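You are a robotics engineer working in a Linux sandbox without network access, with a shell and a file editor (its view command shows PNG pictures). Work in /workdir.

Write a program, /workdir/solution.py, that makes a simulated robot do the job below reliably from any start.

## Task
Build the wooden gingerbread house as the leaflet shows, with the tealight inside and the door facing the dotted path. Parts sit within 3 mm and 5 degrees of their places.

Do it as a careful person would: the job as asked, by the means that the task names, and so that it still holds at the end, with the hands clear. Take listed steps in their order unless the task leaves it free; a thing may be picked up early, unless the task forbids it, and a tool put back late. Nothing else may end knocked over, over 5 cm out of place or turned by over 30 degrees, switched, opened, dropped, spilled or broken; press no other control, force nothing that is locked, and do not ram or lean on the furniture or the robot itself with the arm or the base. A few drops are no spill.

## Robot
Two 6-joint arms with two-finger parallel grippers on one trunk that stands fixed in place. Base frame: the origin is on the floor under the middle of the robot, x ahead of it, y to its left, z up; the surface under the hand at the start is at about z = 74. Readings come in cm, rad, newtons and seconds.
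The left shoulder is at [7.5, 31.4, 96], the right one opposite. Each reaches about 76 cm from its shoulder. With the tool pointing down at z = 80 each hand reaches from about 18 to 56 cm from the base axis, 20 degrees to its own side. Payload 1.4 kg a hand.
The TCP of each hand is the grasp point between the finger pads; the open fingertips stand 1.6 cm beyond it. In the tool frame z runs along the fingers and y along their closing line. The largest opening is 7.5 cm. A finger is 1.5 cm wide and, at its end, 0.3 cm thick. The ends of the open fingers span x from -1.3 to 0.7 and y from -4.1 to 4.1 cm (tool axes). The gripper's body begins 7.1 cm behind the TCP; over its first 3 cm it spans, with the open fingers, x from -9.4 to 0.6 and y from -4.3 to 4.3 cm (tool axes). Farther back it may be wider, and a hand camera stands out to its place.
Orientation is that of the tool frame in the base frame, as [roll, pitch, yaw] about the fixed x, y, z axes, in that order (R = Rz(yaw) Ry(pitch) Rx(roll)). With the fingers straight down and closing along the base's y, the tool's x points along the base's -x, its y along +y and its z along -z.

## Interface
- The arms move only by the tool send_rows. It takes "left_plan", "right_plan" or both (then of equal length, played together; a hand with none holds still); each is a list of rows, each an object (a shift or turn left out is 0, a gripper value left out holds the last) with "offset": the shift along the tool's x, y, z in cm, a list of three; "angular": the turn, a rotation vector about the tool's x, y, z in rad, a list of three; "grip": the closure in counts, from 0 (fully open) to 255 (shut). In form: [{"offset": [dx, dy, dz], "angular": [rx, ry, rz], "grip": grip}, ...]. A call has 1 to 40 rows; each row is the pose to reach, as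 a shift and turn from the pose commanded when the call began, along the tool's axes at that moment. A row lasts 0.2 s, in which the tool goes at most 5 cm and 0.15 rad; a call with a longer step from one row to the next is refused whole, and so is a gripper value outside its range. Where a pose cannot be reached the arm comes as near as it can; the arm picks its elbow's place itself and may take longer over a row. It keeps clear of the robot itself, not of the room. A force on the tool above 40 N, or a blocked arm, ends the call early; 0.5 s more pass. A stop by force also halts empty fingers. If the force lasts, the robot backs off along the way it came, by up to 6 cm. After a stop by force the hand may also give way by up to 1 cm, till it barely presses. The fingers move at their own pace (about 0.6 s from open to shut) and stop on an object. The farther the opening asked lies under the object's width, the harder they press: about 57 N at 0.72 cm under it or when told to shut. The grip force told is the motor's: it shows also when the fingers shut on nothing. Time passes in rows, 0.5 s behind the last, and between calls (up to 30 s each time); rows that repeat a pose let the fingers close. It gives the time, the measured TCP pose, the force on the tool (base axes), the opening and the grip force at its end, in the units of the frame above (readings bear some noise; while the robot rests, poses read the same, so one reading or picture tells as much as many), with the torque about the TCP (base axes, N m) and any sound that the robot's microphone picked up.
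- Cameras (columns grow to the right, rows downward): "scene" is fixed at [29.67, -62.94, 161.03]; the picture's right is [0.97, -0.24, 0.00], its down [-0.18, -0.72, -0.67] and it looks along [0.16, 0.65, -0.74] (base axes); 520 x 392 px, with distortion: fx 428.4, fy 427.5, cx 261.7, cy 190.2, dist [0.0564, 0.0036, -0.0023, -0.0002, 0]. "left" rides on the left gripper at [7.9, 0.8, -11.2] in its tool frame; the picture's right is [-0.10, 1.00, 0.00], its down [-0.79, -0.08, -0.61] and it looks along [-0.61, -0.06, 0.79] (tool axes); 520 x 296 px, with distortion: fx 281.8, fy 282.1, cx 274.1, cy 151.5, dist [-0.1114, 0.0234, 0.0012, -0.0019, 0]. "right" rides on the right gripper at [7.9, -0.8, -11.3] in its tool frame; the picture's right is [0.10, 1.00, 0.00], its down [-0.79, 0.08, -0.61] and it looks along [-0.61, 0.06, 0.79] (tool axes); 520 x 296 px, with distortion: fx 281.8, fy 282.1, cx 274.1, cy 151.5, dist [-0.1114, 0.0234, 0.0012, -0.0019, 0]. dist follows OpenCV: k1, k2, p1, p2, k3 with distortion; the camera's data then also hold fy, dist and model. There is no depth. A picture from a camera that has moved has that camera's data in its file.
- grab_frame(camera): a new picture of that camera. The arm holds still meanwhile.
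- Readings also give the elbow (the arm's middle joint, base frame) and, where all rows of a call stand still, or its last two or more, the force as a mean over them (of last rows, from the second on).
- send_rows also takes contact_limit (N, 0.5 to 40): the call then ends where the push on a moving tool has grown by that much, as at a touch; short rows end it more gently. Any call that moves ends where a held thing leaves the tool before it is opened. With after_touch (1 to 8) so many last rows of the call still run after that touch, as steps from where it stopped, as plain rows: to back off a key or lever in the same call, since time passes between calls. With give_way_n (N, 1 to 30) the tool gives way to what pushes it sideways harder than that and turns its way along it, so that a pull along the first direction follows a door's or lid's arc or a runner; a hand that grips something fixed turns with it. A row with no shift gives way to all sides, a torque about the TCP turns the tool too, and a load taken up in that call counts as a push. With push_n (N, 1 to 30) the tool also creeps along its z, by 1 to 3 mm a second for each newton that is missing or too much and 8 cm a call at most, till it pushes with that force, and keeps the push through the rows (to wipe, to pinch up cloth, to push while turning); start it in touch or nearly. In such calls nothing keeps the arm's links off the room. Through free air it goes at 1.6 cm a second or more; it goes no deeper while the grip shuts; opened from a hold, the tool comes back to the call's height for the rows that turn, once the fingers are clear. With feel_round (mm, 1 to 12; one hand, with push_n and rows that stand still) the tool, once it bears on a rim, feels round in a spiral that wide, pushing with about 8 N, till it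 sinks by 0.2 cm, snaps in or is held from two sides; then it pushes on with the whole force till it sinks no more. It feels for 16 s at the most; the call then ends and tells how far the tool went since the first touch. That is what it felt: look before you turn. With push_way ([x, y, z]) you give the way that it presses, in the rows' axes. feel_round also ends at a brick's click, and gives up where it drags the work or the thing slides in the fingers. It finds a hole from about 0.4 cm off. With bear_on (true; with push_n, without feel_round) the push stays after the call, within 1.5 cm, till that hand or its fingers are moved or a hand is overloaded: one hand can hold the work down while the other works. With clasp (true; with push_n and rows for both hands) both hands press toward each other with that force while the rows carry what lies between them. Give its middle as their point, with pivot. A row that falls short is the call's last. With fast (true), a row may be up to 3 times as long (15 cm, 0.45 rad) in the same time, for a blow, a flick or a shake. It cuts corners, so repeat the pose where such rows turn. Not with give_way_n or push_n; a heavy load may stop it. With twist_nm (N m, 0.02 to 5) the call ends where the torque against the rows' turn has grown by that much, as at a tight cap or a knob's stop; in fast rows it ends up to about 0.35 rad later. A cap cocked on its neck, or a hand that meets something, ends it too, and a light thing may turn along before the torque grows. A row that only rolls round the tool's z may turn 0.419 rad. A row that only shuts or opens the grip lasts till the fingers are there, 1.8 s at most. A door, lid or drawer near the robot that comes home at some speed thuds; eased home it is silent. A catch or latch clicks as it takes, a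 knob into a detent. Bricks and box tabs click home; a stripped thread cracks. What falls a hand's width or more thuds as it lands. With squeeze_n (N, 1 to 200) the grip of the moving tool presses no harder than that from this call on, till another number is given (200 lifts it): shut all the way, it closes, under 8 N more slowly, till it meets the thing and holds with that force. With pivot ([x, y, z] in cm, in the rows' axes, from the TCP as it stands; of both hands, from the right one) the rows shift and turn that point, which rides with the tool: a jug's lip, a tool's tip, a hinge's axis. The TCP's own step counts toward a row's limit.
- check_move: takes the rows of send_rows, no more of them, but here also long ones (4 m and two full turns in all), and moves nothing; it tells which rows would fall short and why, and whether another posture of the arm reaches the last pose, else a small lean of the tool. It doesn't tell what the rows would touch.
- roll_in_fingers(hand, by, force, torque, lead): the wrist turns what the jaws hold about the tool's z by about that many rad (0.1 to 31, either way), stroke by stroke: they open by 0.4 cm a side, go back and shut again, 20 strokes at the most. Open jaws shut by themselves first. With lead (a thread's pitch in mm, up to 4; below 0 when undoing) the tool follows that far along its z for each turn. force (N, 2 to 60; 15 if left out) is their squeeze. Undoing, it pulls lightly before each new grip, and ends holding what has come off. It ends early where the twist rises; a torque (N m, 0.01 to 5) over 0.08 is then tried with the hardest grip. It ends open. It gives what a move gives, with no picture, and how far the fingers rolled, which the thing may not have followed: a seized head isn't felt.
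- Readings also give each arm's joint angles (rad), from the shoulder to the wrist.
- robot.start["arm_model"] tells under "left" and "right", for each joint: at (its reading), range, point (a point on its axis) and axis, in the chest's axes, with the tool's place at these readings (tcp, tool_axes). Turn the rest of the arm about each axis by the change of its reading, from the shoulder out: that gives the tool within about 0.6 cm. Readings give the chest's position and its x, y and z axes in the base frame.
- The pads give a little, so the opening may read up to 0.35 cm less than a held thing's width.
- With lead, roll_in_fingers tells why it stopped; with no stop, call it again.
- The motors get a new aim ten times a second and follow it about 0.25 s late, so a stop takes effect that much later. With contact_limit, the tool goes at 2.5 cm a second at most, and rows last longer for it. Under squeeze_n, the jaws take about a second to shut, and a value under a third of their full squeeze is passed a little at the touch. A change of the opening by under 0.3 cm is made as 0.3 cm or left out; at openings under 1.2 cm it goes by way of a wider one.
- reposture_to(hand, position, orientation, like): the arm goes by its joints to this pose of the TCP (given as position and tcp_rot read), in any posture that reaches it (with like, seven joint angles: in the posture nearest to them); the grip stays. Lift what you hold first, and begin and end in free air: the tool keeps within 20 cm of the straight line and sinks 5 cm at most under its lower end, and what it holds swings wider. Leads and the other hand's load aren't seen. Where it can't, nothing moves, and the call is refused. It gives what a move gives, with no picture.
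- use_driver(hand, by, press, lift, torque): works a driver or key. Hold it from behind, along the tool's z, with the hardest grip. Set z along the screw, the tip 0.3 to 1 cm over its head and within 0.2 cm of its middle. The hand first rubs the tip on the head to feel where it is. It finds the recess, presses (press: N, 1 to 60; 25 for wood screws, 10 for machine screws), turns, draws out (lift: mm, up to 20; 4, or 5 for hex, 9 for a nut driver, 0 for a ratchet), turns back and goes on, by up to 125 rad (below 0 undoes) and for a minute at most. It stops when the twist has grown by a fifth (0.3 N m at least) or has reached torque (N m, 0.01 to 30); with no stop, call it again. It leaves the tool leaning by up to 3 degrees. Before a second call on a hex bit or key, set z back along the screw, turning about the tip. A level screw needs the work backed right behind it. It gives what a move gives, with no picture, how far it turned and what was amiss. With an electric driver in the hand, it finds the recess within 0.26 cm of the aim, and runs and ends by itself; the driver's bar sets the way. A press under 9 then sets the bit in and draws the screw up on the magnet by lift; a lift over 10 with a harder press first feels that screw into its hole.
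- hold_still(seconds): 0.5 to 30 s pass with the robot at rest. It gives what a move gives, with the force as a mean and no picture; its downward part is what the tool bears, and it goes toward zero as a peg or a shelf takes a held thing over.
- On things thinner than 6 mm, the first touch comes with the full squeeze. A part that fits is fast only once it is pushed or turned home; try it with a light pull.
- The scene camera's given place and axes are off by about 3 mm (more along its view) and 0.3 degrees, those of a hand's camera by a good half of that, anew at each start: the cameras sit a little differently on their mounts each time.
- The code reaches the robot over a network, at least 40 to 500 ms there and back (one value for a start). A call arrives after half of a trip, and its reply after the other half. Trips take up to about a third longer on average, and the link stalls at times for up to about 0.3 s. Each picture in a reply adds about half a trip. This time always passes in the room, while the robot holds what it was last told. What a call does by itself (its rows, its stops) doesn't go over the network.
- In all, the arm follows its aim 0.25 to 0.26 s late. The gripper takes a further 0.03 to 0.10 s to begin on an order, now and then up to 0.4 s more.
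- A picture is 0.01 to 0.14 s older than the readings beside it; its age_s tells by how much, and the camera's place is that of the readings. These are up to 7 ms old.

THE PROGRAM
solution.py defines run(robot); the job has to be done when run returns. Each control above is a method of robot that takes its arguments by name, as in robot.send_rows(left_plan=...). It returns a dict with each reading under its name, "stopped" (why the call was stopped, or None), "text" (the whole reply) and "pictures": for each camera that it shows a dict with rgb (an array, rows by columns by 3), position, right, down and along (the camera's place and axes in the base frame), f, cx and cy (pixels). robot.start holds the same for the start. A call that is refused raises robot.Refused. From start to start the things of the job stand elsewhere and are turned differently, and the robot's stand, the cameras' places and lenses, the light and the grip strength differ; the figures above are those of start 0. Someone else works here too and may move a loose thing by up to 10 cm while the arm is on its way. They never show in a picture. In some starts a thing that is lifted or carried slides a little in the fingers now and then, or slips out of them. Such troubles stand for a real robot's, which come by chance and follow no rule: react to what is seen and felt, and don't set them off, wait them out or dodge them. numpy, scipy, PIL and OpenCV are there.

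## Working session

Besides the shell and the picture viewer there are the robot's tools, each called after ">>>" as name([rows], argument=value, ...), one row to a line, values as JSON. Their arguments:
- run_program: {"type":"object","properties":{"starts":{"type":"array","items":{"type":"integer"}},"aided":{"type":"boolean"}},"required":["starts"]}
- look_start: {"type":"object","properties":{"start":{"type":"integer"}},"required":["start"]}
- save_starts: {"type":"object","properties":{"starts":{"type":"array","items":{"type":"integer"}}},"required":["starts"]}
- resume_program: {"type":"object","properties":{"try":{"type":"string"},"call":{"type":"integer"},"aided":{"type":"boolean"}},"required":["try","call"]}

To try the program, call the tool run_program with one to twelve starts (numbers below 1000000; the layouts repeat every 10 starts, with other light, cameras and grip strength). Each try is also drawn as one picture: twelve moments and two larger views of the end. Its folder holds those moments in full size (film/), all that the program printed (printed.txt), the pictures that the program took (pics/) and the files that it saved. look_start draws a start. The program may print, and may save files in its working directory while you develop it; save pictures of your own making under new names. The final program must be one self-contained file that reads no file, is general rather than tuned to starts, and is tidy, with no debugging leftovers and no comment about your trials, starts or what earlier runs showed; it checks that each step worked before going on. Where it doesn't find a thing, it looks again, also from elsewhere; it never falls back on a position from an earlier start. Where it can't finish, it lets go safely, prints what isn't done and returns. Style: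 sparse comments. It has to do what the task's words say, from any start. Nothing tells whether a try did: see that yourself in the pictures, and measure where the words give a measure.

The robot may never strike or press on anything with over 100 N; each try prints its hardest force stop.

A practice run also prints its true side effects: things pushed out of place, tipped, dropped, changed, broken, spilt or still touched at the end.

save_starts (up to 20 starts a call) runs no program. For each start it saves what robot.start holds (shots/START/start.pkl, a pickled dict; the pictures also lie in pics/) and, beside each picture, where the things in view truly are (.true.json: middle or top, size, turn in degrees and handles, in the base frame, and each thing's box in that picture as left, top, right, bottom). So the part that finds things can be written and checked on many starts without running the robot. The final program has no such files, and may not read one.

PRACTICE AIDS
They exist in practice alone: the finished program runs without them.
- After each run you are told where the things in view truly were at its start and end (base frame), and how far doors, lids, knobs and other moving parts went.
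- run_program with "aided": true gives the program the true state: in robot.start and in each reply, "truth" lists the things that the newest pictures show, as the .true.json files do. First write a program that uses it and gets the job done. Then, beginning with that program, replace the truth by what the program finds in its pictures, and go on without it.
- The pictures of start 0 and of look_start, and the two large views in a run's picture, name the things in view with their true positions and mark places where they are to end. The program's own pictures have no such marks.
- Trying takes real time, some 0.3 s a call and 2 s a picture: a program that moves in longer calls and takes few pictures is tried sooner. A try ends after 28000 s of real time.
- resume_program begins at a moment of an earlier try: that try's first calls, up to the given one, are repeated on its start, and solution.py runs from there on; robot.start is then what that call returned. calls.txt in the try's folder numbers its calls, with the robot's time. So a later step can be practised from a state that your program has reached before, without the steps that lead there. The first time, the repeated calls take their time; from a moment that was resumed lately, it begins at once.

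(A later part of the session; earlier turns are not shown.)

```bash
cd /workdir && cat src/e_kin.py src/f_arm.py
```

```text
# ---------------------------------------------------------------- the arms' geometry

JOINTS = [0, 1, 3, 4, 5, 6]
SQUARE = np.array([0, 0, 1, 1, 1, 0]) * np.pi / 2
DOWN = np.diag([-1., 1, -1])


def about(axis, angle):
    K, angle = skew(axis), np.asarray(angle)[..., None, None]
    return np.eye(3) + np.sin(angle) * K + (1 - np.cos(angle)) * (K @ K)


def aimed(yaw=0, pitch=0, roll=0, twist=0):
    """A hand that points down, then leans ahead by pitch and to its left by roll."""
    return spin(EZ, yaw) @ spin(EY, -pitch) @ spin(EX, roll) @ spin(EZ, twist) @ pose(DOWN)


class Linkage:
    """Both ways between joint angles and tool poses, for whole arrays of them."""

    def __init__(self, start, side):
        model = start['arm_model'][side]
        T = pose(np.transpose(start['chest axes']), start['chest position'])
        points, axes = [], []
        for k, angle in zip(JOINTS, SQUARE):
            point, axis = np.array(model['point'][k]), unit(model['axis'][k])
            points.append(apply(T, point))
            axes.append(T[:3, :3] @ axis)
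            R = turn(axis * (angle - model['at'][k]))
            T = T @ pose(R, point - R @ point)
        flat = np.array([1, 0, 1])
        self.range = np.array(model['range'])[JOINTS]
        self.sign = np.sign([axes[0][2], axes[4][0], axes[5][2]])
        self.foot = points[0]
        wrist = np.array([points[5][0], points[3][1], points[4][2]])
        self.links = np.diff([*points[:4], wrist], axis=0) * flat
        self.hand = DOWN @ (apply(T, model['tcp']) - wrist) * flat

    def frames(self, q):
        """The places of foot, shoulder, elbow, wrist and hand joint, and the links' turns."""
        q = np.moveaxis(np.asarray(q) - SQUARE, -1, 0)
        swing = about(EZ, self.sign[0] * q[0])
        turns = [swing] + [swing @ about(EY, angle) for angle in np.cumsum(q[1:4], axis=0)]
        steps = [R @ link for R, link in zip(turns, self.links)]
        places = self.foot + np.cumsum([0 * steps[0]] + steps, axis=0)
        turns.append(turns[-1] @ about(EX, self.sign[1] * q[4]))
        turns.append(turns[-1] @ about(EZ, self.sign[2] * q[5]) @ DOWN)
        return places, turns

    def tool(self, q):
        places, turns = self.frames(q)
        T = np.zeros(turns[-1].shape[:-2] + (4, 4))
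        T[..., :3, :3], T[..., :3, 3], T[..., 3, 3] = turns[-1], places[-1] + turns[-1] @ self.hand, 1
        return T

    def joints(self, T):
        """Elbow up; not a number where the pose is too far."""
        R = T[..., :3, :3]
        wrist = T[..., :3, 3] - R @ self.hand - self.foot
        swing = np.arctan2(wrist[..., 1], wrist[..., 0])
        M = about(EZ, -swing) @ R @ DOWN
        pitch = np.arctan2(M[..., 0, 2], M[..., 2, 2])
        roll, twist = -np.arcsin(np.clip(M[..., 1, 2], -1, 1)), np.arctan2(M[..., 1, 0], M[..., 1, 1])
        first, upper, fore, last = self.links[:, 2] + 1j * self.links[:, 0]
        span = wrist[..., 2] + 1j * np.hypot(wrist[..., 0], wrist[..., 1]) - first - last * np.exp(1j * pitch)
        with np.errstate(invalid='ignore'):
            bend = np.arccos((abs(span) ** 2 - abs(upper) ** 2 - abs(fore) ** 2) / (2 * abs(upper * fore)))
            elbow = bend - np.angle(fore / upper)
            shoulder = np.angle(span / (upper + fore * np.exp(1j * elbow)))
        q = [self.sign[0] * swing, shoulder, elbow, pitch - shoulder - elbow, self.sign[1] * roll, self.sign[2] * twist]
        return np.stack(q, -1) + SQUARE

    def slopes(self, q):
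        T = self.tool(q)
        return np.transpose([gap(moved, T) / 1e-4 for moved in self.tool(q + 1e-4 * np.eye(6))])


# ---------------------------------------------------------------- moving one arm

class Trouble(Exception):
    """A step did not work."""


def eased(count):
    t = np.arange(1, count + 1) / count
    return (t * t * (3 - 2 * t) + t) / 2


def camera_pose(picture):
    R = np.transpose([picture['right'], picture['down'], picture['along']])
    return pose(Rotation.from_matrix(R).as_matrix(), picture['position'])


class Arm:
    """Moves by joint readings, leads the joints' friction, and learns where the hand truly is."""

    FRICTION = np.array([.008, .025, .014, .014, .013, .013])
    PLAY = .003
    # Errors of the readings: six joint zeros, a shift of the arm, and a passing error at the hand.
    PASSING = np.r_[np.full(3, .08), np.full(3, .004)] ** 2
    DRIFT = np.r_[np.full(6, .0003), np.full(3, .015), np.zeros(6)] ** 2

    def __init__(self, robot, side):
        self.robot, self.side, self.linkage = robot, side, Linkage(robot.start, side)
        self.drag, self.sag = self.FRICTION.copy(), np.array([0, 0, -.003, -.001, 0, 0])
        self.bias, self.doubt = np.zeros(15), np.diag(np.r_[np.full(6, .035 ** 2), np.full(3, 1.), self.PASSING])
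        self.q, self.slack, self.held, self.tool = None, 0, None, Frame(np.eye(4))
        self.read(robot.start)
        self.mount = Frame(inv(self.reading) @ camera_pose(robot.start['pictures'][side]))
        self.links = {k: np.c_[np.linspace(.25, 1, count)[:, None] * self.linkage.links[k], np.full(count, 4.5)]
                      for k, count in ((1, 5), (2, 5), (3, 2))}
        self.links[3] = np.vstack([self.links[3], [(x, 0, self.linkage.links[3][2], 3.3) for x in (4, 8)]])
        cube = .8 * np.array(list(itertools.product(SIDES, repeat=3)))
        self.hulls = {k: [Block((link[:, None, :3] + link[:, None, 3:] * cube).reshape(-1, 3), DARK)]
                      for k, link in self.links.items()}
        usual = self.slopes(self.linkage.joints(shift(*self.linkage.foot[:2]) @ shift(35, 0, 88) @ aimed()))[:3]
        gain = self.doubt @ usual.T @ np.linalg.inv(usual @ self.doubt @ usual.T + .8 ** 2 * np.eye(3))
        self.doubt -= gain @ usual @ self.doubt
        self.anchor()

    def read(self, reply):
        q = np.array(reply[self.side + '_joint angles'])[JOINTS]
        self.reading = pose(Rotation.from_euler('xyz', reply[self.side + '_tcp_rot']).as_matrix(),
                            reply[self.side + '_position'])
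        if self.q is not None:
            self.slack = np.clip(self.slack + self.q[0] - q[0], -self.PLAY, self.PLAY)
            kept = np.exp(-norm(q - self.q) / .3)
            fade = np.r_[np.ones(9), np.full(6, kept)]
            self.bias *= fade
            self.doubt = self.doubt * np.outer(fade, fade) + np.diag(np.r_[np.zeros(9), self.PASSING * (1 - kept ** 2)])
        self.q, self.width, self.reply = q, reply[self.side + '_width'], reply
        self.tool.T = self.T

    def anchor(self):
        """Sets the commanded pose, which a stop leaves unknown, to where the hand is."""
        self.aim = self.q
        T = self.linkage.tool(self.aim)
        self.read(self.robot.reposture_to(hand=self.side, position=T[:3, 3].tolist(),
                                          orientation=Rotation.from_matrix(T[:3, :3]).as_euler('xyz').tolist(),
                                          like=list(self.reply[self.side + '_joint angles'])))

    @property
    def T(self):
        return self.pose_at(self.q)

    def zeros(self):
        return self.bias[:6] + np.r_[self.slack, np.zeros(5)]

    def pose_at(self, q):
        return shift(*self.bias[6:9]) @ self.linkage.tool(q + self.zeros()) @ nudged(np.eye(4), self.bias[9:])

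    def joints_for(self, T):
        return self.linkage.joints(shift(*-self.bias[6:9]) @ T @ inv(nudged(np.eye(4), self.bias[9:]))) - self.zeros()

    def ease(self, q):
        """How far, in rad, the joints stay from their limits and the elbow from being straight."""
        low, high = self.linkage.range.T
        room = np.minimum(np.minimum(q - low, high - q).min(-1) - .05, (q[..., 2] - .5) / 2)
        return np.where(np.isnan(room), -1, room)

    def slopes(self, q):
        """How the errors of the readings shift and turn the hand, in its own axes."""
        back = np.kron(np.eye(2), self.pose_at(q)[:3, :3].T)
        return np.c_[back @ self.linkage.slopes(q + self.zeros()), back[:, :3], np.eye(6)]

    def expect(self):
        H = self.slopes(self.q)
        self.tool.T = self.T
        self.tool.loosen(H @ self.doubt @ H.T + np.diag(self.PASSING / 4))

    def learn(self):
        gain = self.doubt @ self.slopes(self.q).T @ self.tool.stiff
        self.bias += gain @ self.tool.moved()
        self.doubt -= gain @ (np.linalg.inv(self.tool.stiff) - self.tool.cover) @ gain.T
        self.doubt += np.diag(self.DRIFT)

    def balls(self, q, width):
        """Centres and radii of balls that fill the hand, the links and what is held."""
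        hand, T = hand_balls(width, self.mount.T), self.pose_at(q)
        if self.held:
            points = apply(self.held.frame.T, filling(self.held.solids))
            hand = np.vstack([hand, np.c_[points, np.full(len(points), .05)]])
        places, turns = self.linkage.frames(q + self.zeros())
        centres = [hand[:, :3] @ np.swapaxes(T[..., :3, :3], -1, -2) + T[..., None, :3, 3]]
        centres += [link[:, :3] @ np.swapaxes(turns[k], -1, -2) + places[k][..., None, :] + self.bias[6:9]
                    for k, link in self.links.items()]
        return np.concatenate(centres, -2), np.vstack([hand, *self.links.values()])[:, 3]

    def bodies(self, q=None):
        """The arm, to hide things in pictures and to be kept clear of."""
        q, tool = (self.q, self.tool) if q is None else (q, Frame(self.pose_at(q)))
        places, turns = self.linkage.frames(q + self.zeros())
        hidden = dict(tracked=False, margin=1.5)
        bodies = [Body(WRIST, tool, **hidden)]
        bodies += [Body(self.hulls[k], Frame(pose(turns[k], places[k] + self.bias[6:9])), **hidden) for k in self.links]
        for side, finger, knuckle in zip(SIDES, FINGERS, KNUCKLES):
            bodies.append(Body(finger + knuckle, tool, Frame(shift(y=side * self.width / 2)), **hidden))
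        return bodies

    def find_mount(self, pictures):
        """Fits the camera's place on the hand to the outlines of the open fingers."""
        bodies = [Body(WRIST, Frame(np.eye(4)), tracked=False)]
        for side, finger, knuckle in zip(SIDES, FINGERS, KNUCKLES):
            slider = Frame(shift(y=side * self.width / 2))
            bodies += [Body(finger, slider), Body(knuckle, slider, tracked=False)]
        self.mount.loosen((.15, .15, .15, .2, .2, .2), self.mount.prior)
        fit([View(picture, self.mount) for picture in pictures], bodies)
        self.mount.loosen(None, self.mount.prior)

    def send(self, aims, **row):
        path = [self.aim]
        for aim in aims:
            step = gap(*self.linkage.tool(np.array([aim, path[-1]])))
            path += list(np.linspace(path[-1], aim, int(max(norm(step[:3]) / 4.5, norm(step[3:]) / .14)) + 2)[1:])
        for first in range(1, len(path), 40):
            piece = np.array(path[first:first + 40])
            rows = [dict(offset=T[:3, 3].tolist(), angular=turn_of(T).tolist(), **row)
                    for T in inv(self.linkage.tool(self.aim)) @ self.linkage.tool(piece)]
            self.read(self.robot.send_rows(**{self.side + '_plan': rows}))
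            self.aim = piece[-1]
            if self.reply['stopped'] or any('out of reach' in key for key in self.reply):
                why = self.reply['stopped'] or 'the move fell short'
                self.anchor()
                raise Trouble(f'{self.side} arm: {why}')

    def follow(self, path, free=True):
        """Leads each joint along the path by its friction, then lets it rest in the middle of that band."""
        path = np.vstack([self.q, path])
        steps = np.diff(path, axis=0)
        way = np.sign(steps) * (abs(steps).sum(0) > .001)
        path[1:, 0] += abs(way[:, 0]) * self.slack + way[:, 0] * self.PLAY
        lead = self.sag + way * self.drag
        aims = path[1:] + lead
        self.send([path[0] + lead[0], *aims, aims[-1], aims[-1], path[-1] + self.sag])
        if free:
            short = np.clip(path[-1] - self.q, -.012, .012) * abs(way[-1])
            self.drag = np.clip(self.drag + .35 * short * way[-1], .4 * self.FRICTION, 1.7 * self.FRICTION)
            self.sag = np.clip(self.sag + .15 * short, -.6 * self.FRICTION, .6 * self.FRICTION)

    def travel(self, stops, pace=3.):
        """Goes by its joints through these joint readings, at so many cm a row."""
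        path = [self.q]
        for q in stops:
            step = gap(self.pose_at(q), self.pose_at(path[-1]))
            count = int(max(norm(step[:3]), 30 * norm(step[3:])) / pace) + 5
            path += list(path[-1] + (q - path[-1]) * eased(count)[:, None])
        self.follow(path[1:])

    def slide(self, goal, pace=.6, free=True):
        """Goes in a straight line."""
        T = self.T
        step = gap(goal, T)
        count = int(max(norm(step[:3]), 20 * norm(step[3:])) / pace) + 3
        path = self.joints_for(np.array([nudged(T, step * t) for t in eased(count)]))
        if self.ease(path).min() < min(-.05, self.ease(self.q) - .01):
            raise Trouble(f'{self.side} arm: too far')
        self.follow(path, free)

    def nudge(self, riding, goal, tolerance, free=True):
        """Brings a pose that rides with the hand to the goal. Each joint that moves adds some scatter,
        so only those move that are worth it; tolerance is in the goal's axes, in cm and degrees."""
        J = self.linkage.slopes(self.q + self.zeros())
        J[:3] -= skew(riding[:3, 3] - self.T[:3, 3]) @ J[3:]
        scale = np.kron(np.eye(2), goal[:3, :3].T) / sizes(tolerance)[:, None]
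        J, wish = scale @ J, scale @ gap(goal, riding)
        scatter = (np.array([.0014, .0016, .003, .0025, .002, .002]) * norm(J, axis=0)) ** 2
        choices = []
        for moving in np.array(list(itertools.product((0, 1), repeat=6))):
            A = J * moving
            step = np.linalg.solve(A.T @ A + 60 * np.eye(6), A.T @ wish)
            choices.append((norm(wish - A @ step) ** 2 + 60 * step @ step + scatter @ moving, step))
        step = min(choices, key=lambda choice: choice[0])[1]
        if not step.any():
            return False
        if self.ease(self.q + step) < min(-.06, self.ease(self.q) - .01):
            raise Trouble(f'{self.side} arm: too far')
        count = int(abs(step).max() / .008) + 4
        self.follow(np.linspace(self.q, self.q + step, count + 1)[1:], free)
        return True

    def reach(self, riding, goal, tolerance, free=True):
        """Brings a pose, given in the tool's axes, to the goal as well as the readings tell."""
        if (abs(offset(goal, self.T @ riding)) > sizes([.5, .5, .5, 4, 4, 4])).any():
            self.slide(goal @ inv(riding), free=free)
        for _ in range(3):
            if within(goal, self.T @ riding, tolerance, .6) or not self.nudge(self.T @ riding, goal, tolerance, free):
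                break

    def jaws(self, width):
        self.send([self.aim] * 3, grip=int(np.clip(round(255 * (1 - width / 7.5)), 0, 255)))
```

```bash
cd /workdir && cat src/g_plan.py
```

```text
# ---------------------------------------------------------------- planning grips and ways

TABLE = 74.
ROUND = ('tealight', 'chimney', 'fir', 'lamp post')
WALLS = ('side wall', 'window gable', 'door gable')
RIDGE = FLOOR + APEX + .15
# The leaflet's order: part, its place on the base, and how deep it goes down along its own z.
STEPS = [('tealight', shift(z=FLOOR), .55),
         *(('side wall', shift(side * HALF_WIDTH, 0, FLOOR) @ spin(EZ, 90), 6) for side in SIDES),
         ('window gable', shift(0, HALF_LENGTH, FLOOR), 6), ('door gable', shift(0, -HALF_LENGTH, FLOOR), 6),
         *(('roof panel', shift(z=FLOOR + APEX) @ spin(EZ, yaw) @ spin(EY, SLOPE) @ shift(4.58), 1.1)
           for yaw in (0, 180)),
         ('ridge bar', shift(z=RIDGE), 1.55), ('chimney', shift(z=RIDGE + 1.05), 1.45),
         ('lamp post', shift(*LAMP_PEG, FLOOR), 1.25), *(('fir', shift(*at, FLOOR), 1.25) for at in FIR_PEGS)]
# Where the fingertips end on each part, and how wide it is there.
PINCH = {'tealight': (.75, 3.75), 'side wall': (3.8, .6), 'window gable': (10.7, .58), 'door gable': (10.7, .58),
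         'roof panel': (.8, 1.85), 'ridge bar': (1.25, .96), 'chimney': (1.3, 2.58), 'fir': (1.2, 3.2),
         'lamp post': (.55, 2.2)}
BACK_OFF = 3.5


def opening(name):
    return PINCH[name][1] + 1.6


class Grips:
    """The ways to hold a part. Those of one family differ only by a symmetry of the part."""

    def __init__(self, name):
        low = PINCH[name][0]
        pitches, yaws, places, tips, period = range(0, 56, 5), range(0, 360, 15), [0], [0], 15
        if name == 'side wall':
            pitches, yaws, places, tips, period = range(10, 61, 5), (90, 270), (-1.5, 0, 1.5), range(-8, 9, 2), 180
        elif name in WALLS:
            pitches, yaws, period = range(0, 76, 3), (90, 270), 180
        elif name not in ROUND:
            period = 180 if name == 'ridge bar' else 360
        options = list(itertools.product(pitches, yaws, places, tips))
        families = [(pitch, yaw % period, place) for pitch, yaw, place, tip in options]
        self.family = np.unique(families, axis=0, return_inverse=True)[1].ravel()
        held, taken, cost = [], [], []
        for pitch, yaw, place, tip in options:
            height = low + .25 * np.cos(pitch * DEG) + .4 * np.sin(pitch * DEG)
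            held.append(spin(EZ, yaw - 90 * (name == 'side wall')) @ shift(place, 0, height)
                        @ aimed(0, pitch) @ shift(-.15, 0, -1.35))
            # A wall can lean a little in its slot, to meet a hand that is at the end of its reach.
            taken.append(spin(EX, tip) @ held[-1])
            cost.append(.002 * pitch + .05 * abs(place) + .04 * abs(tip))
        self.held, self.taken, self.cost = np.array(held), np.array(taken), np.array(cost)

    def pair(self, first, second):
        """The best grip of the first scores with the best of its family among the second."""
        total = np.minimum(first[:, None], second) + .1 * (first[:, None] + second) - self.cost[:, None]
        total[(self.family[:, None] != self.family) | (np.minimum(first[:, None], second) < 0)] = -np.inf
        best = np.unravel_index(total.argmax(), total.shape)
        return total[best], self.taken[best[0]], self.held[best[1]]


def filling(solids):
    """Points all through the boxes round these solids."""
    grids = [itertools.product(*(np.linspace(a, b, int(b - a) + 2)
                                 for a, b in zip(solid.corners.min(0), solid.corners.max(0)))) for solid in solids]
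    return np.array(list(itertools.chain(*grids)))


def clearances(centres, radii, bodies, enough=2.5):
    """How far each ball stays from the table and the bodies."""
    shape = centres.shape[:-1]
    centres, radii = centres.reshape(-1, 3), np.broadcast_to(radii, shape).ravel()
    room = np.minimum(centres[:, 2] - TABLE - radii, enough)

    def around(corners, points, reach):
        low, high = corners.min(0), corners.max(0)
        return (abs(points - (low + high) / 2) - (high - low) / 2).max(1) < reach

    for body in bodies:
        near = np.flatnonzero(around(body.corners(), centres, radii + body.margin + enough))
        local, size = apply(inv(body.T), centres[near]), radii[near] + body.margin
        for solid in body.solids if len(near) else ():
            close = around(solid.corners, local, size + room[near])
            room[near[close]] = np.minimum(room[near[close]], solid.distance(local[close]) - size[close])
    return room.reshape(shape)


def roominess(arm, q, width, bodies):
    """Clearance as a share of what is wanted: little at the fingertips, more toward the wrist."""
    centres, radii = arm.balls(q, width)
    tips = apply(inv(arm.T), arm.balls(arm.q, width)[0]) - (0, 0, 1.6)
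    wanted = np.minimum(.2 + .08 * np.hypot(tips[:, 0], tips[:, 2]), 1.6)
    return (clearances(centres, radii, bodies) / wanted).min(-1)


def grip_scores(arm, name, tools, lift, bodies):
    """Rates tool poses at a part, with the way in and the lift; below zero won't do."""
    raised = tools.copy()
    raised[:, :3, 3] += lift
    q = arm.joints_for(np.array([tools, tools @ shift(z=-BACK_OFF / 2), tools @ shift(z=-BACK_OFF), raised]))
    score = np.minimum(arm.ease(q).min(0) / .15, 1)
    fine = score >= 0
    if fine.any() and bodies:
        room = roominess(arm, q[:, fine], opening(name), bodies).min(0)
        score[fine] = np.minimum(score[fine], np.minimum(room - .3, 1)) + .1 * score[fine]
        score[np.flatnonzero(fine)[room < .3]] = -1
    return score


def tucked(arm, swing):
    """The readings of an arm that is drawn in and up."""
    return arm.joints_for(shift(*arm.linkage.foot[:2]) @ spin(EZ, swing) @ shift(27, 0, 102) @ aimed(0, 5))


def route(arm, goal, bodies, wanted=2.):
    """The shortest of some ways to these readings that keeps clear, as a list of stops."""
    ends = np.array([arm.q, goal])
    balls, radii = arm.balls(ends, arm.width)
    tight = clearances(balls, radii, bodies)

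    def length(a, b):
        return norm(arm.pose_at(a)[:3, 3] - arm.pose_at(b)[:3, 3]) + 10 * norm(a - b)

    def detours(q):
        T, swing = arm.pose_at(q), heading(pose(arm.linkage.frames(q)[1][0]))
        ways = [shift(*apply(spin(EZ, swing), (-back, 0, rise))) @ T for rise in (4, 9, 15, 22) for back in (0, 8, 16)]
        stops = [stop for stop in arm.joints_for(np.array(ways + [T @ shift(z=-6)])) if arm.ease(stop) > -.02]
        return [[q]] + [[q, stop] for stop in stops] + [[q, stop, tucked(arm, swing)] for stop in [q] + stops[:3]]

    @functools.cache
    def clear(a, b):
        a, b = np.array(a), np.array(b)
        centres = arm.balls(np.linspace(a, b, int(length(a, b) / 2) + 2), arm.width)[0]
        # Near both ends the way need be no wider than they are.
        beyond = np.maximum(norm(centres - balls[:, None], axis=-1) - 4, 0)
        allowed = (np.minimum(.7 * tight, tight)[:, None] - .1 + .2 * beyond).min(0)
        return (clearances(centres, radii, bodies) >= np.minimum(allowed, wanted)).all()

    ways = [[tuple(q) for q in out + back[::-1]] for out in detours(arm.q) for back in detours(goal)]
    ways.sort(key=lambda way: sum(length(*np.array(leg)) + 4 for leg in zip(way, way[1:])))
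    for way in ways:
        if all(clear(*leg) for leg in zip(way, way[1:])):
            return [np.array(b) for a, b in zip(way, way[1:]) if a != b]
    return None
```

```bash
cd /workdir && cat src/i_job.py
```

```text
# ---------------------------------------------------------------- the job

# How far a piece may be from where it is expected, in cm and degrees along its own axes.
ON_TABLE, IN_HOLDER = (.15, .15, .002, .01, .01, 1), (.3, .06, .02, 3, .3, 1)
IN_HAND, IN_PLACE = (.1, .1, .1, 1, 1, 1), (.1, .1, .08, 1.2, 1.2, 1)
HOVER = .35


def grip_tolerance(name):
    return (.3, .1, .2, 2, 4, 2) if name == 'side wall' else (.15, .1, .15, 2, 4, 8 if name in ROUND else 3)


def fit_tolerance(name):
    if name in ROUND:
        return .08, .08, .15, 2, 2, 30
    return (.1, .1, .15, 1.5, .8, .8) if name in WALLS else (.1, .07, .15, 1, 2, .7)


class Thing(Body):
    """A piece of the kit: on the table, in the holder, in a hand or on the base."""

    def __init__(self, name, T):
        self.name, self.frame = name, Frame(T)
        super().__init__(SHAPES[name], self.frame)
        self.put(None, ON_TABLE)

    def put(self, under, play, home=None):
        self.frame.T = self.T if under is None else inv(under.T) @ self.T
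        self.chain = (self.frame,) if under is None else (under, self.frame)
        self.play, self.home = np.multiply(play, [1, 1, 1, 1, 1, .01 if self.name in ROUND else 1]), home


def knowledge(picture, camera, part, bodies):
    """What a picture from there would tell about the part's pose among the other bodies."""
    eye = Frame(camera)
    edges = Edges(View(picture, eye), [part] + bodies, most=150)
    H = np.diag(np.tile(sizes([1, 1, 1, 10, 10, 10]) ** -2, 2))
    if len(edges.owner):
        J = edges.slopes([part.chain[0], eye]) * np.minimum(edges.strength, 1.2)[:, None]
        H += J.T @ J / 4
    return np.linalg.inv(np.linalg.inv(H)[:6, :6])


class Job:
    def __init__(self, robot):
        self.robot, self.things, self.built = robot, [], []
        self.arms = {side: Arm(robot, side) for side in ('left', 'right')}
        self.scene = Frame(camera_pose(robot.start['pictures']['scene']), (.3, .3, .4, .3, .3, .3))
        self.grips = {name: Grips(name) for name in PINCH}

    def all(self, *names):
        return [thing for thing in self.things if thing.name in names]

    @property
    def base(self):
        return self.all('base')[0]

    def other(self, arm):
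        return next(other for other in self.arms.values() if other is not arm)

    def fixed(self, *left_out):
        return [thing for thing in self.things if thing not in left_out] + [Body([SHELF], Frame(np.eye(4)))]

    # ---- seeing

    def picture(self, camera):
        return self.robot.grab_frame(camera=camera)['pictures'][camera]

    def view(self, camera, picture=None):
        chain = (self.arms[camera].tool, self.arms[camera].mount) if camera in self.arms else (self.scene,)
        return View(picture or self.picture(camera), *chain)

    def bodies(self):
        return self.things + [body for arm in self.arms.values() for body in arm.bodies()]

    def look(self, *cameras):
        views = [self.view(camera) for camera in cameras]
        self.study(views)
        return views

    def study(self, views):
        for thing in self.things:
            thing.frame.loosen(thing.play, thing.home)
        for arm in self.arms.values():
            arm.expect()
        for view in views:
            if len(view.chain) > 1 and np.trace(view.chain[0].cover[:3, :3]) > .25 ** 2:
                hunt([view], self.bodies(), view.chain[0])
        fit(views, self.bodies())
        for arm in self.arms.values():
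            arm.learn()

    def calibrate(self, arm):
        """Learns the errors of an arm's readings and of its camera's mount from a few looks at the kit."""
        side, pictures = np.sign(arm.linkage.foot[1]), [self.robot.start['pictures'][arm.side]]
        for swing, reach, height, pitch, roll, twist in SURVEY:
            spot = shift(*arm.linkage.foot[:2]) @ spin(EZ, side * swing) @ shift(reach, 0, height)
            self.go(arm, arm.joints_for(spot @ aimed(0, pitch, side * roll, side * twist)))
            pictures.append(self.picture(arm.side))
            arm.find_mount(pictures)
            self.study([self.view(arm.side, pictures[-1])])

    # ---- moving

    def go(self, arm, q):
        other = self.other(arm)
        stops = route(arm, q, self.fixed(arm.held) + other.bodies())
        if stops is None and not self.parked(other):
            self.park(other)
            stops = route(arm, q, self.fixed(arm.held) + other.bodies())
        if stops is None:
            raise Trouble(f'{arm.side} arm: no clear way')
        if stops:
            arm.travel(stops)

    def parked(self, arm):
        return abs(arm.q - tucked(arm, 55 * np.sign(arm.linkage.foot[1]))).max() < .1

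    def park(self, arm):
        if not self.parked(arm):
            goal = tucked(arm, 55 * np.sign(arm.linkage.foot[1]))
            stops = route(arm, goal, self.fixed(arm.held) + self.other(arm).bodies())
            if stops is None:
                raise Trouble(f'{arm.side} arm: no clear way back')
            arm.travel(stops)

    def align(self, arm, riding, goal, tolerance, cameras, tries=5):
        """Moves and looks by turns till the hand, or what it holds, is at the goal."""
        for _ in range(tries):
            arm.reach(inv(arm.T) @ riding.T, goal(), tolerance)
            self.look(*cameras)
            if within(goal(), riding.T, tolerance):
                return True
        return False

    def watch(self, arm, part, hover, seat):
        """Puts the other hand's camera where it best sees the part come down."""
        watcher, riding = self.other(arm), inv(part.frame.T)
        poses = arm.joints_for(np.array([hover @ riding, seat @ riding, seat @ riding @ shift(z=-BACK_OFF)]))
        focus = apply(hover, (0, 0, 1))
        sight = pose(np.transpose([EY, EZ, EX])) @ spin(EX, 8)
        cameras = np.array([shift(*focus) @ spin(EZ, azimuth) @ spin(EY, slope) @ shift(-far) @ spin(EX, roll) @ sight
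                            for azimuth in range(-120, 121, 15) for slope in range(10, 61, 10)
                            for far in (24, 29, 35) for roll in (-25, 0, 25)])
        posts = np.vstack([watcher.q, watcher.joints_for(cameras @ inv(watcher.mount.T))])
        posts = posts[watcher.ease(posts) > .03]
        obstacles = self.fixed() + [body for q in (arm.q, *poses) for body in arm.bodies(q)]
        posts = posts[clearances(*watcher.balls(posts, watcher.width), obstacles).min(-1) > 2.4]

        ghost = Body(part.solids, Frame(hover))
        scenery = [Body(thing.solids, Frame(thing.T), tracked=thing is self.base or thing in self.built)
                   for thing in self.things if thing is not part] + arm.bodies(poses[0])
        pictures = self.robot.start['pictures']
        known = knowledge(pictures[arm.side], hover @ riding @ arm.mount.T, ghost, scenery)

        def doubt(q):
            more = knowledge(pictures[watcher.side], watcher.pose_at(q) @ watcher.mount.T, ghost,
                             scenery + watcher.bodies(q))
            spread = np.diag(np.linalg.inv(known + more)) / sizes(fit_tolerance(part.name)) ** 2
            return spread[:5 if part.name in ROUND else 6].sum() * (.6 if (q == watcher.q).all() else 1)

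        picks = list(posts[:1])
        for _ in range(min(24, len(posts) - 1)):
            picks.append(posts[norm(posts[:, None] - np.array(picks), axis=2).min(1).argmax()])
        for q in sorted(picks, key=doubt):
            stops = route(watcher, q, self.fixed() + arm.bodies())
            if stops is not None:
                if stops:
                    watcher.travel(stops)
                return watcher.side
        return 'scene'

    # ---- handling

    def scores(self, arm, part, T, lift, taking, roughly=False):
        grips = self.grips[part.name]
        tools = T @ (grips.taken if taking else grips.held)
        return grip_scores(arm, part.name, tools, lift, [] if roughly else self.fixed(part))

    def relay(self, parts, end, drop):
        """Sets one of the parts down where a hand can take it and reach its place."""
        grips, options = self.grips[parts[0].name], []
        last = {arm: self.scores(arm, parts[0], end, drop, False) for arm in self.arms.values()}
        first = {(arm, part): self.scores(arm, part, part.T, self.lift_of(part), True)
                 for arm in self.arms.values() for part in parts}

        def rated(spot, giver, part, taker, roughly):
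            given = grips.pair(first[giver, part], self.scores(giver, part, spot, 2 * EZ, False, roughly))
            taken = grips.pair(self.scores(taker, part, spot, 2 * EZ, True, roughly), last[taker])
            return min(given[0], taken[0]) + .1 * (given[0] + taken[0]), *given[1:], spot, giver, part, taker

        taker = max(last, key=lambda arm: last[arm].max())
        giver, part = max(first, key=lambda pair: first[pair].max() + .3 * (pair[0] is not taker))
        points = filling(part.solids) + (0, 0, 2.5)
        for x, y, yaw in itertools.product(range(27, 48, 4), range(-20, 21, 4), range(0, 360, 30)):
            spot = shift(x, y, TABLE) @ spin(EZ, yaw)
            others = [Body(body.solids, Frame(shift(z=2.5) @ body.T)) for body in self.fixed(part)]
            if clearances(apply(spot, points), 0, others).min() > 2:
                options.append(rated(spot, giver, part, taker, True))
        options.sort(key=lambda option: -option[0])
        score, taken, held, spot = max((rated(*option[3:], False) for option in options[:30]),
                                       key=lambda option: option[0], default=[-np.inf] * 4)[:4]
        if score == -np.inf:
            raise Trouble(f'no hand reaches both the {part.name} and its place')
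        self.pick(giver, part, taken, held)
        self.go(giver, giver.joints_for(shift(z=2) @ spot @ inv(part.frame.T)))
        self.look(giver.side)
        self.align(giver, part, lambda: shift(z=.5) @ spot, (.6, .6, .25, 1.5, 1.5, 5), [giver.side])
        giver.slide(shift(z=TABLE - part.T[2, 3] - .25) @ giver.T, pace=.3, free=False)
        self.look(giver.side)
        part.put(None, np.multiply(ON_TABLE, 2))
        part.frame.T = shift(*part.T[:2, 3], TABLE) @ spin(EZ, heading(part.T))
        self.release(giver)
        self.look(giver.side)
        part.put(None, ON_TABLE)

    def lift_of(self, part):
        if part in self.built:
            return (part.depth + 1) * part.T[:3, 2]
        return (2.6 if part.name in WALLS else 1.5) * EZ

    def pick(self, arm, part, taken, held):
        name, tolerance = part.name, grip_tolerance(part.name)
        arm.jaws(opening(name))
        self.go(arm, arm.joints_for(part.T @ taken @ shift(z=-2 * BACK_OFF)))
        self.look(arm.side)
        for back in (BACK_OFF, 0):
            self.align(arm, arm.tool, lambda: part.T @ taken @ shift(z=-back), tolerance, [arm.side])
        arm.jaws(0)
        if not -.45 < arm.width - PINCH[name][1] < .3:
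            raise Trouble(f'the {name} is not in the fingers')
        lift = self.lift_of(part)
        part.put(arm.tool, np.multiply(IN_HAND, 2))
        part.frame.T = part.frame.T @ spin(EZ, heading(taken @ inv(held)))
        arm.held = part
        if part in self.built:
            self.built.remove(part)
        arm.slide(shift(*lift) @ arm.T, free=False)
        self.look(arm.side)
        part.put(arm.tool, IN_HAND)

    def seat(self, name, place):
        """A place on the base, as the parts that carry it really stand."""
        under = {'roof panel': WALLS[1:], 'ridge bar': WALLS[1:], 'chimney': ['ridge bar']}.get(name, ())
        carriers = [thing for thing in self.all(*under) if thing in self.built]
        step = np.zeros(6)
        if carriers:
            points = np.array([(place[0, 3], thing.home[1, 3], place[2, 3]) for thing in carriers])
            real = np.array([apply(thing.frame.T @ inv(thing.home), point) for thing, point in zip(carriers, points)])
            step[:3] = (real - points).mean(0)
            if len(carriers) == 2:
                step[3:] = np.cross(unit(points[1] - points[0]), unit(real[1] - real[0]))
        return self.base.T @ nudged(place, step)

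    def insert(self, arm, part, place, depth):
        def seat(height=0):
            return self.seat(part.name, place) @ shift(z=height)

        def lower(height):
            arm.slide(seat(height) @ inv(part.T) @ arm.T, pace=.4, free=False)
            self.look(*cameras)
            return offset(seat(), part.T)[2]

        self.go(arm, arm.joints_for(seat(depth + 1.5) @ inv(part.frame.T)))
        cameras = arm.side, self.watch(arm, part, seat(depth + HOVER), seat())
        self.look(*cameras)
        for attempt in range(5):
            self.align(arm, part, lambda: seat(depth + HOVER), fit_tolerance(part.name), cameras)
            before, height = depth, lower(depth - .7)
            while height > .12 and before - height > .25:
                before, height = height, lower(max(height - 2, -.2))
            if height < .3:
                return cameras
            arm.slide(shift(*(depth + HOVER - height) * seat()[:3, 2]) @ arm.T, pace=.4, free=False)
            self.look(*cameras)
        raise Trouble(f'the {part.name} does not go in')

    def release(self, arm):
        arm.jaws(opening(arm.held.name))
        arm.held = None
        arm.slide(arm.T @ shift(z=-BACK_OFF))

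    def build(self, name, place, depth):
        end = self.seat(name, place)
        parts, drop = [part for part in self.all(name) if part not in self.built], (depth + 1.5) * end[:3, 2]
        for relayed in (False, True):
            plans = [(*self.grips[name].pair(self.scores(arm, part, part.T, self.lift_of(part), True),
                                             self.scores(arm, part, end, drop, False)), arm, part)
                     for part in parts for arm in self.arms.values()]
            score, taken, held, arm, part = max(plans, key=lambda plan: plan[0])
            if score > (-np.inf if relayed or name in WALLS else .15):
                break
            if relayed or name in WALLS:
                raise Trouble(f'no hand reaches both the {name} and its place')
            self.relay(parts, end, drop)
        self.pick(arm, part, taken, held)
        cameras = self.insert(arm, part, place, depth)
        part.put(self.base.frame, np.multiply(IN_PLACE, 3))
        self.release(arm)
        self.look(*cameras)
        part.put(self.base.frame, IN_PLACE, place)
        part.depth = depth
        self.built.append(part)


SURVEY = [(-25, 28, 100, 5, 0, 0), (-25, 34, 94, 22, 12, -15), (-5, 30, 96, 0, -15, -30)]


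def run(robot):
    job = Job(robot)
```

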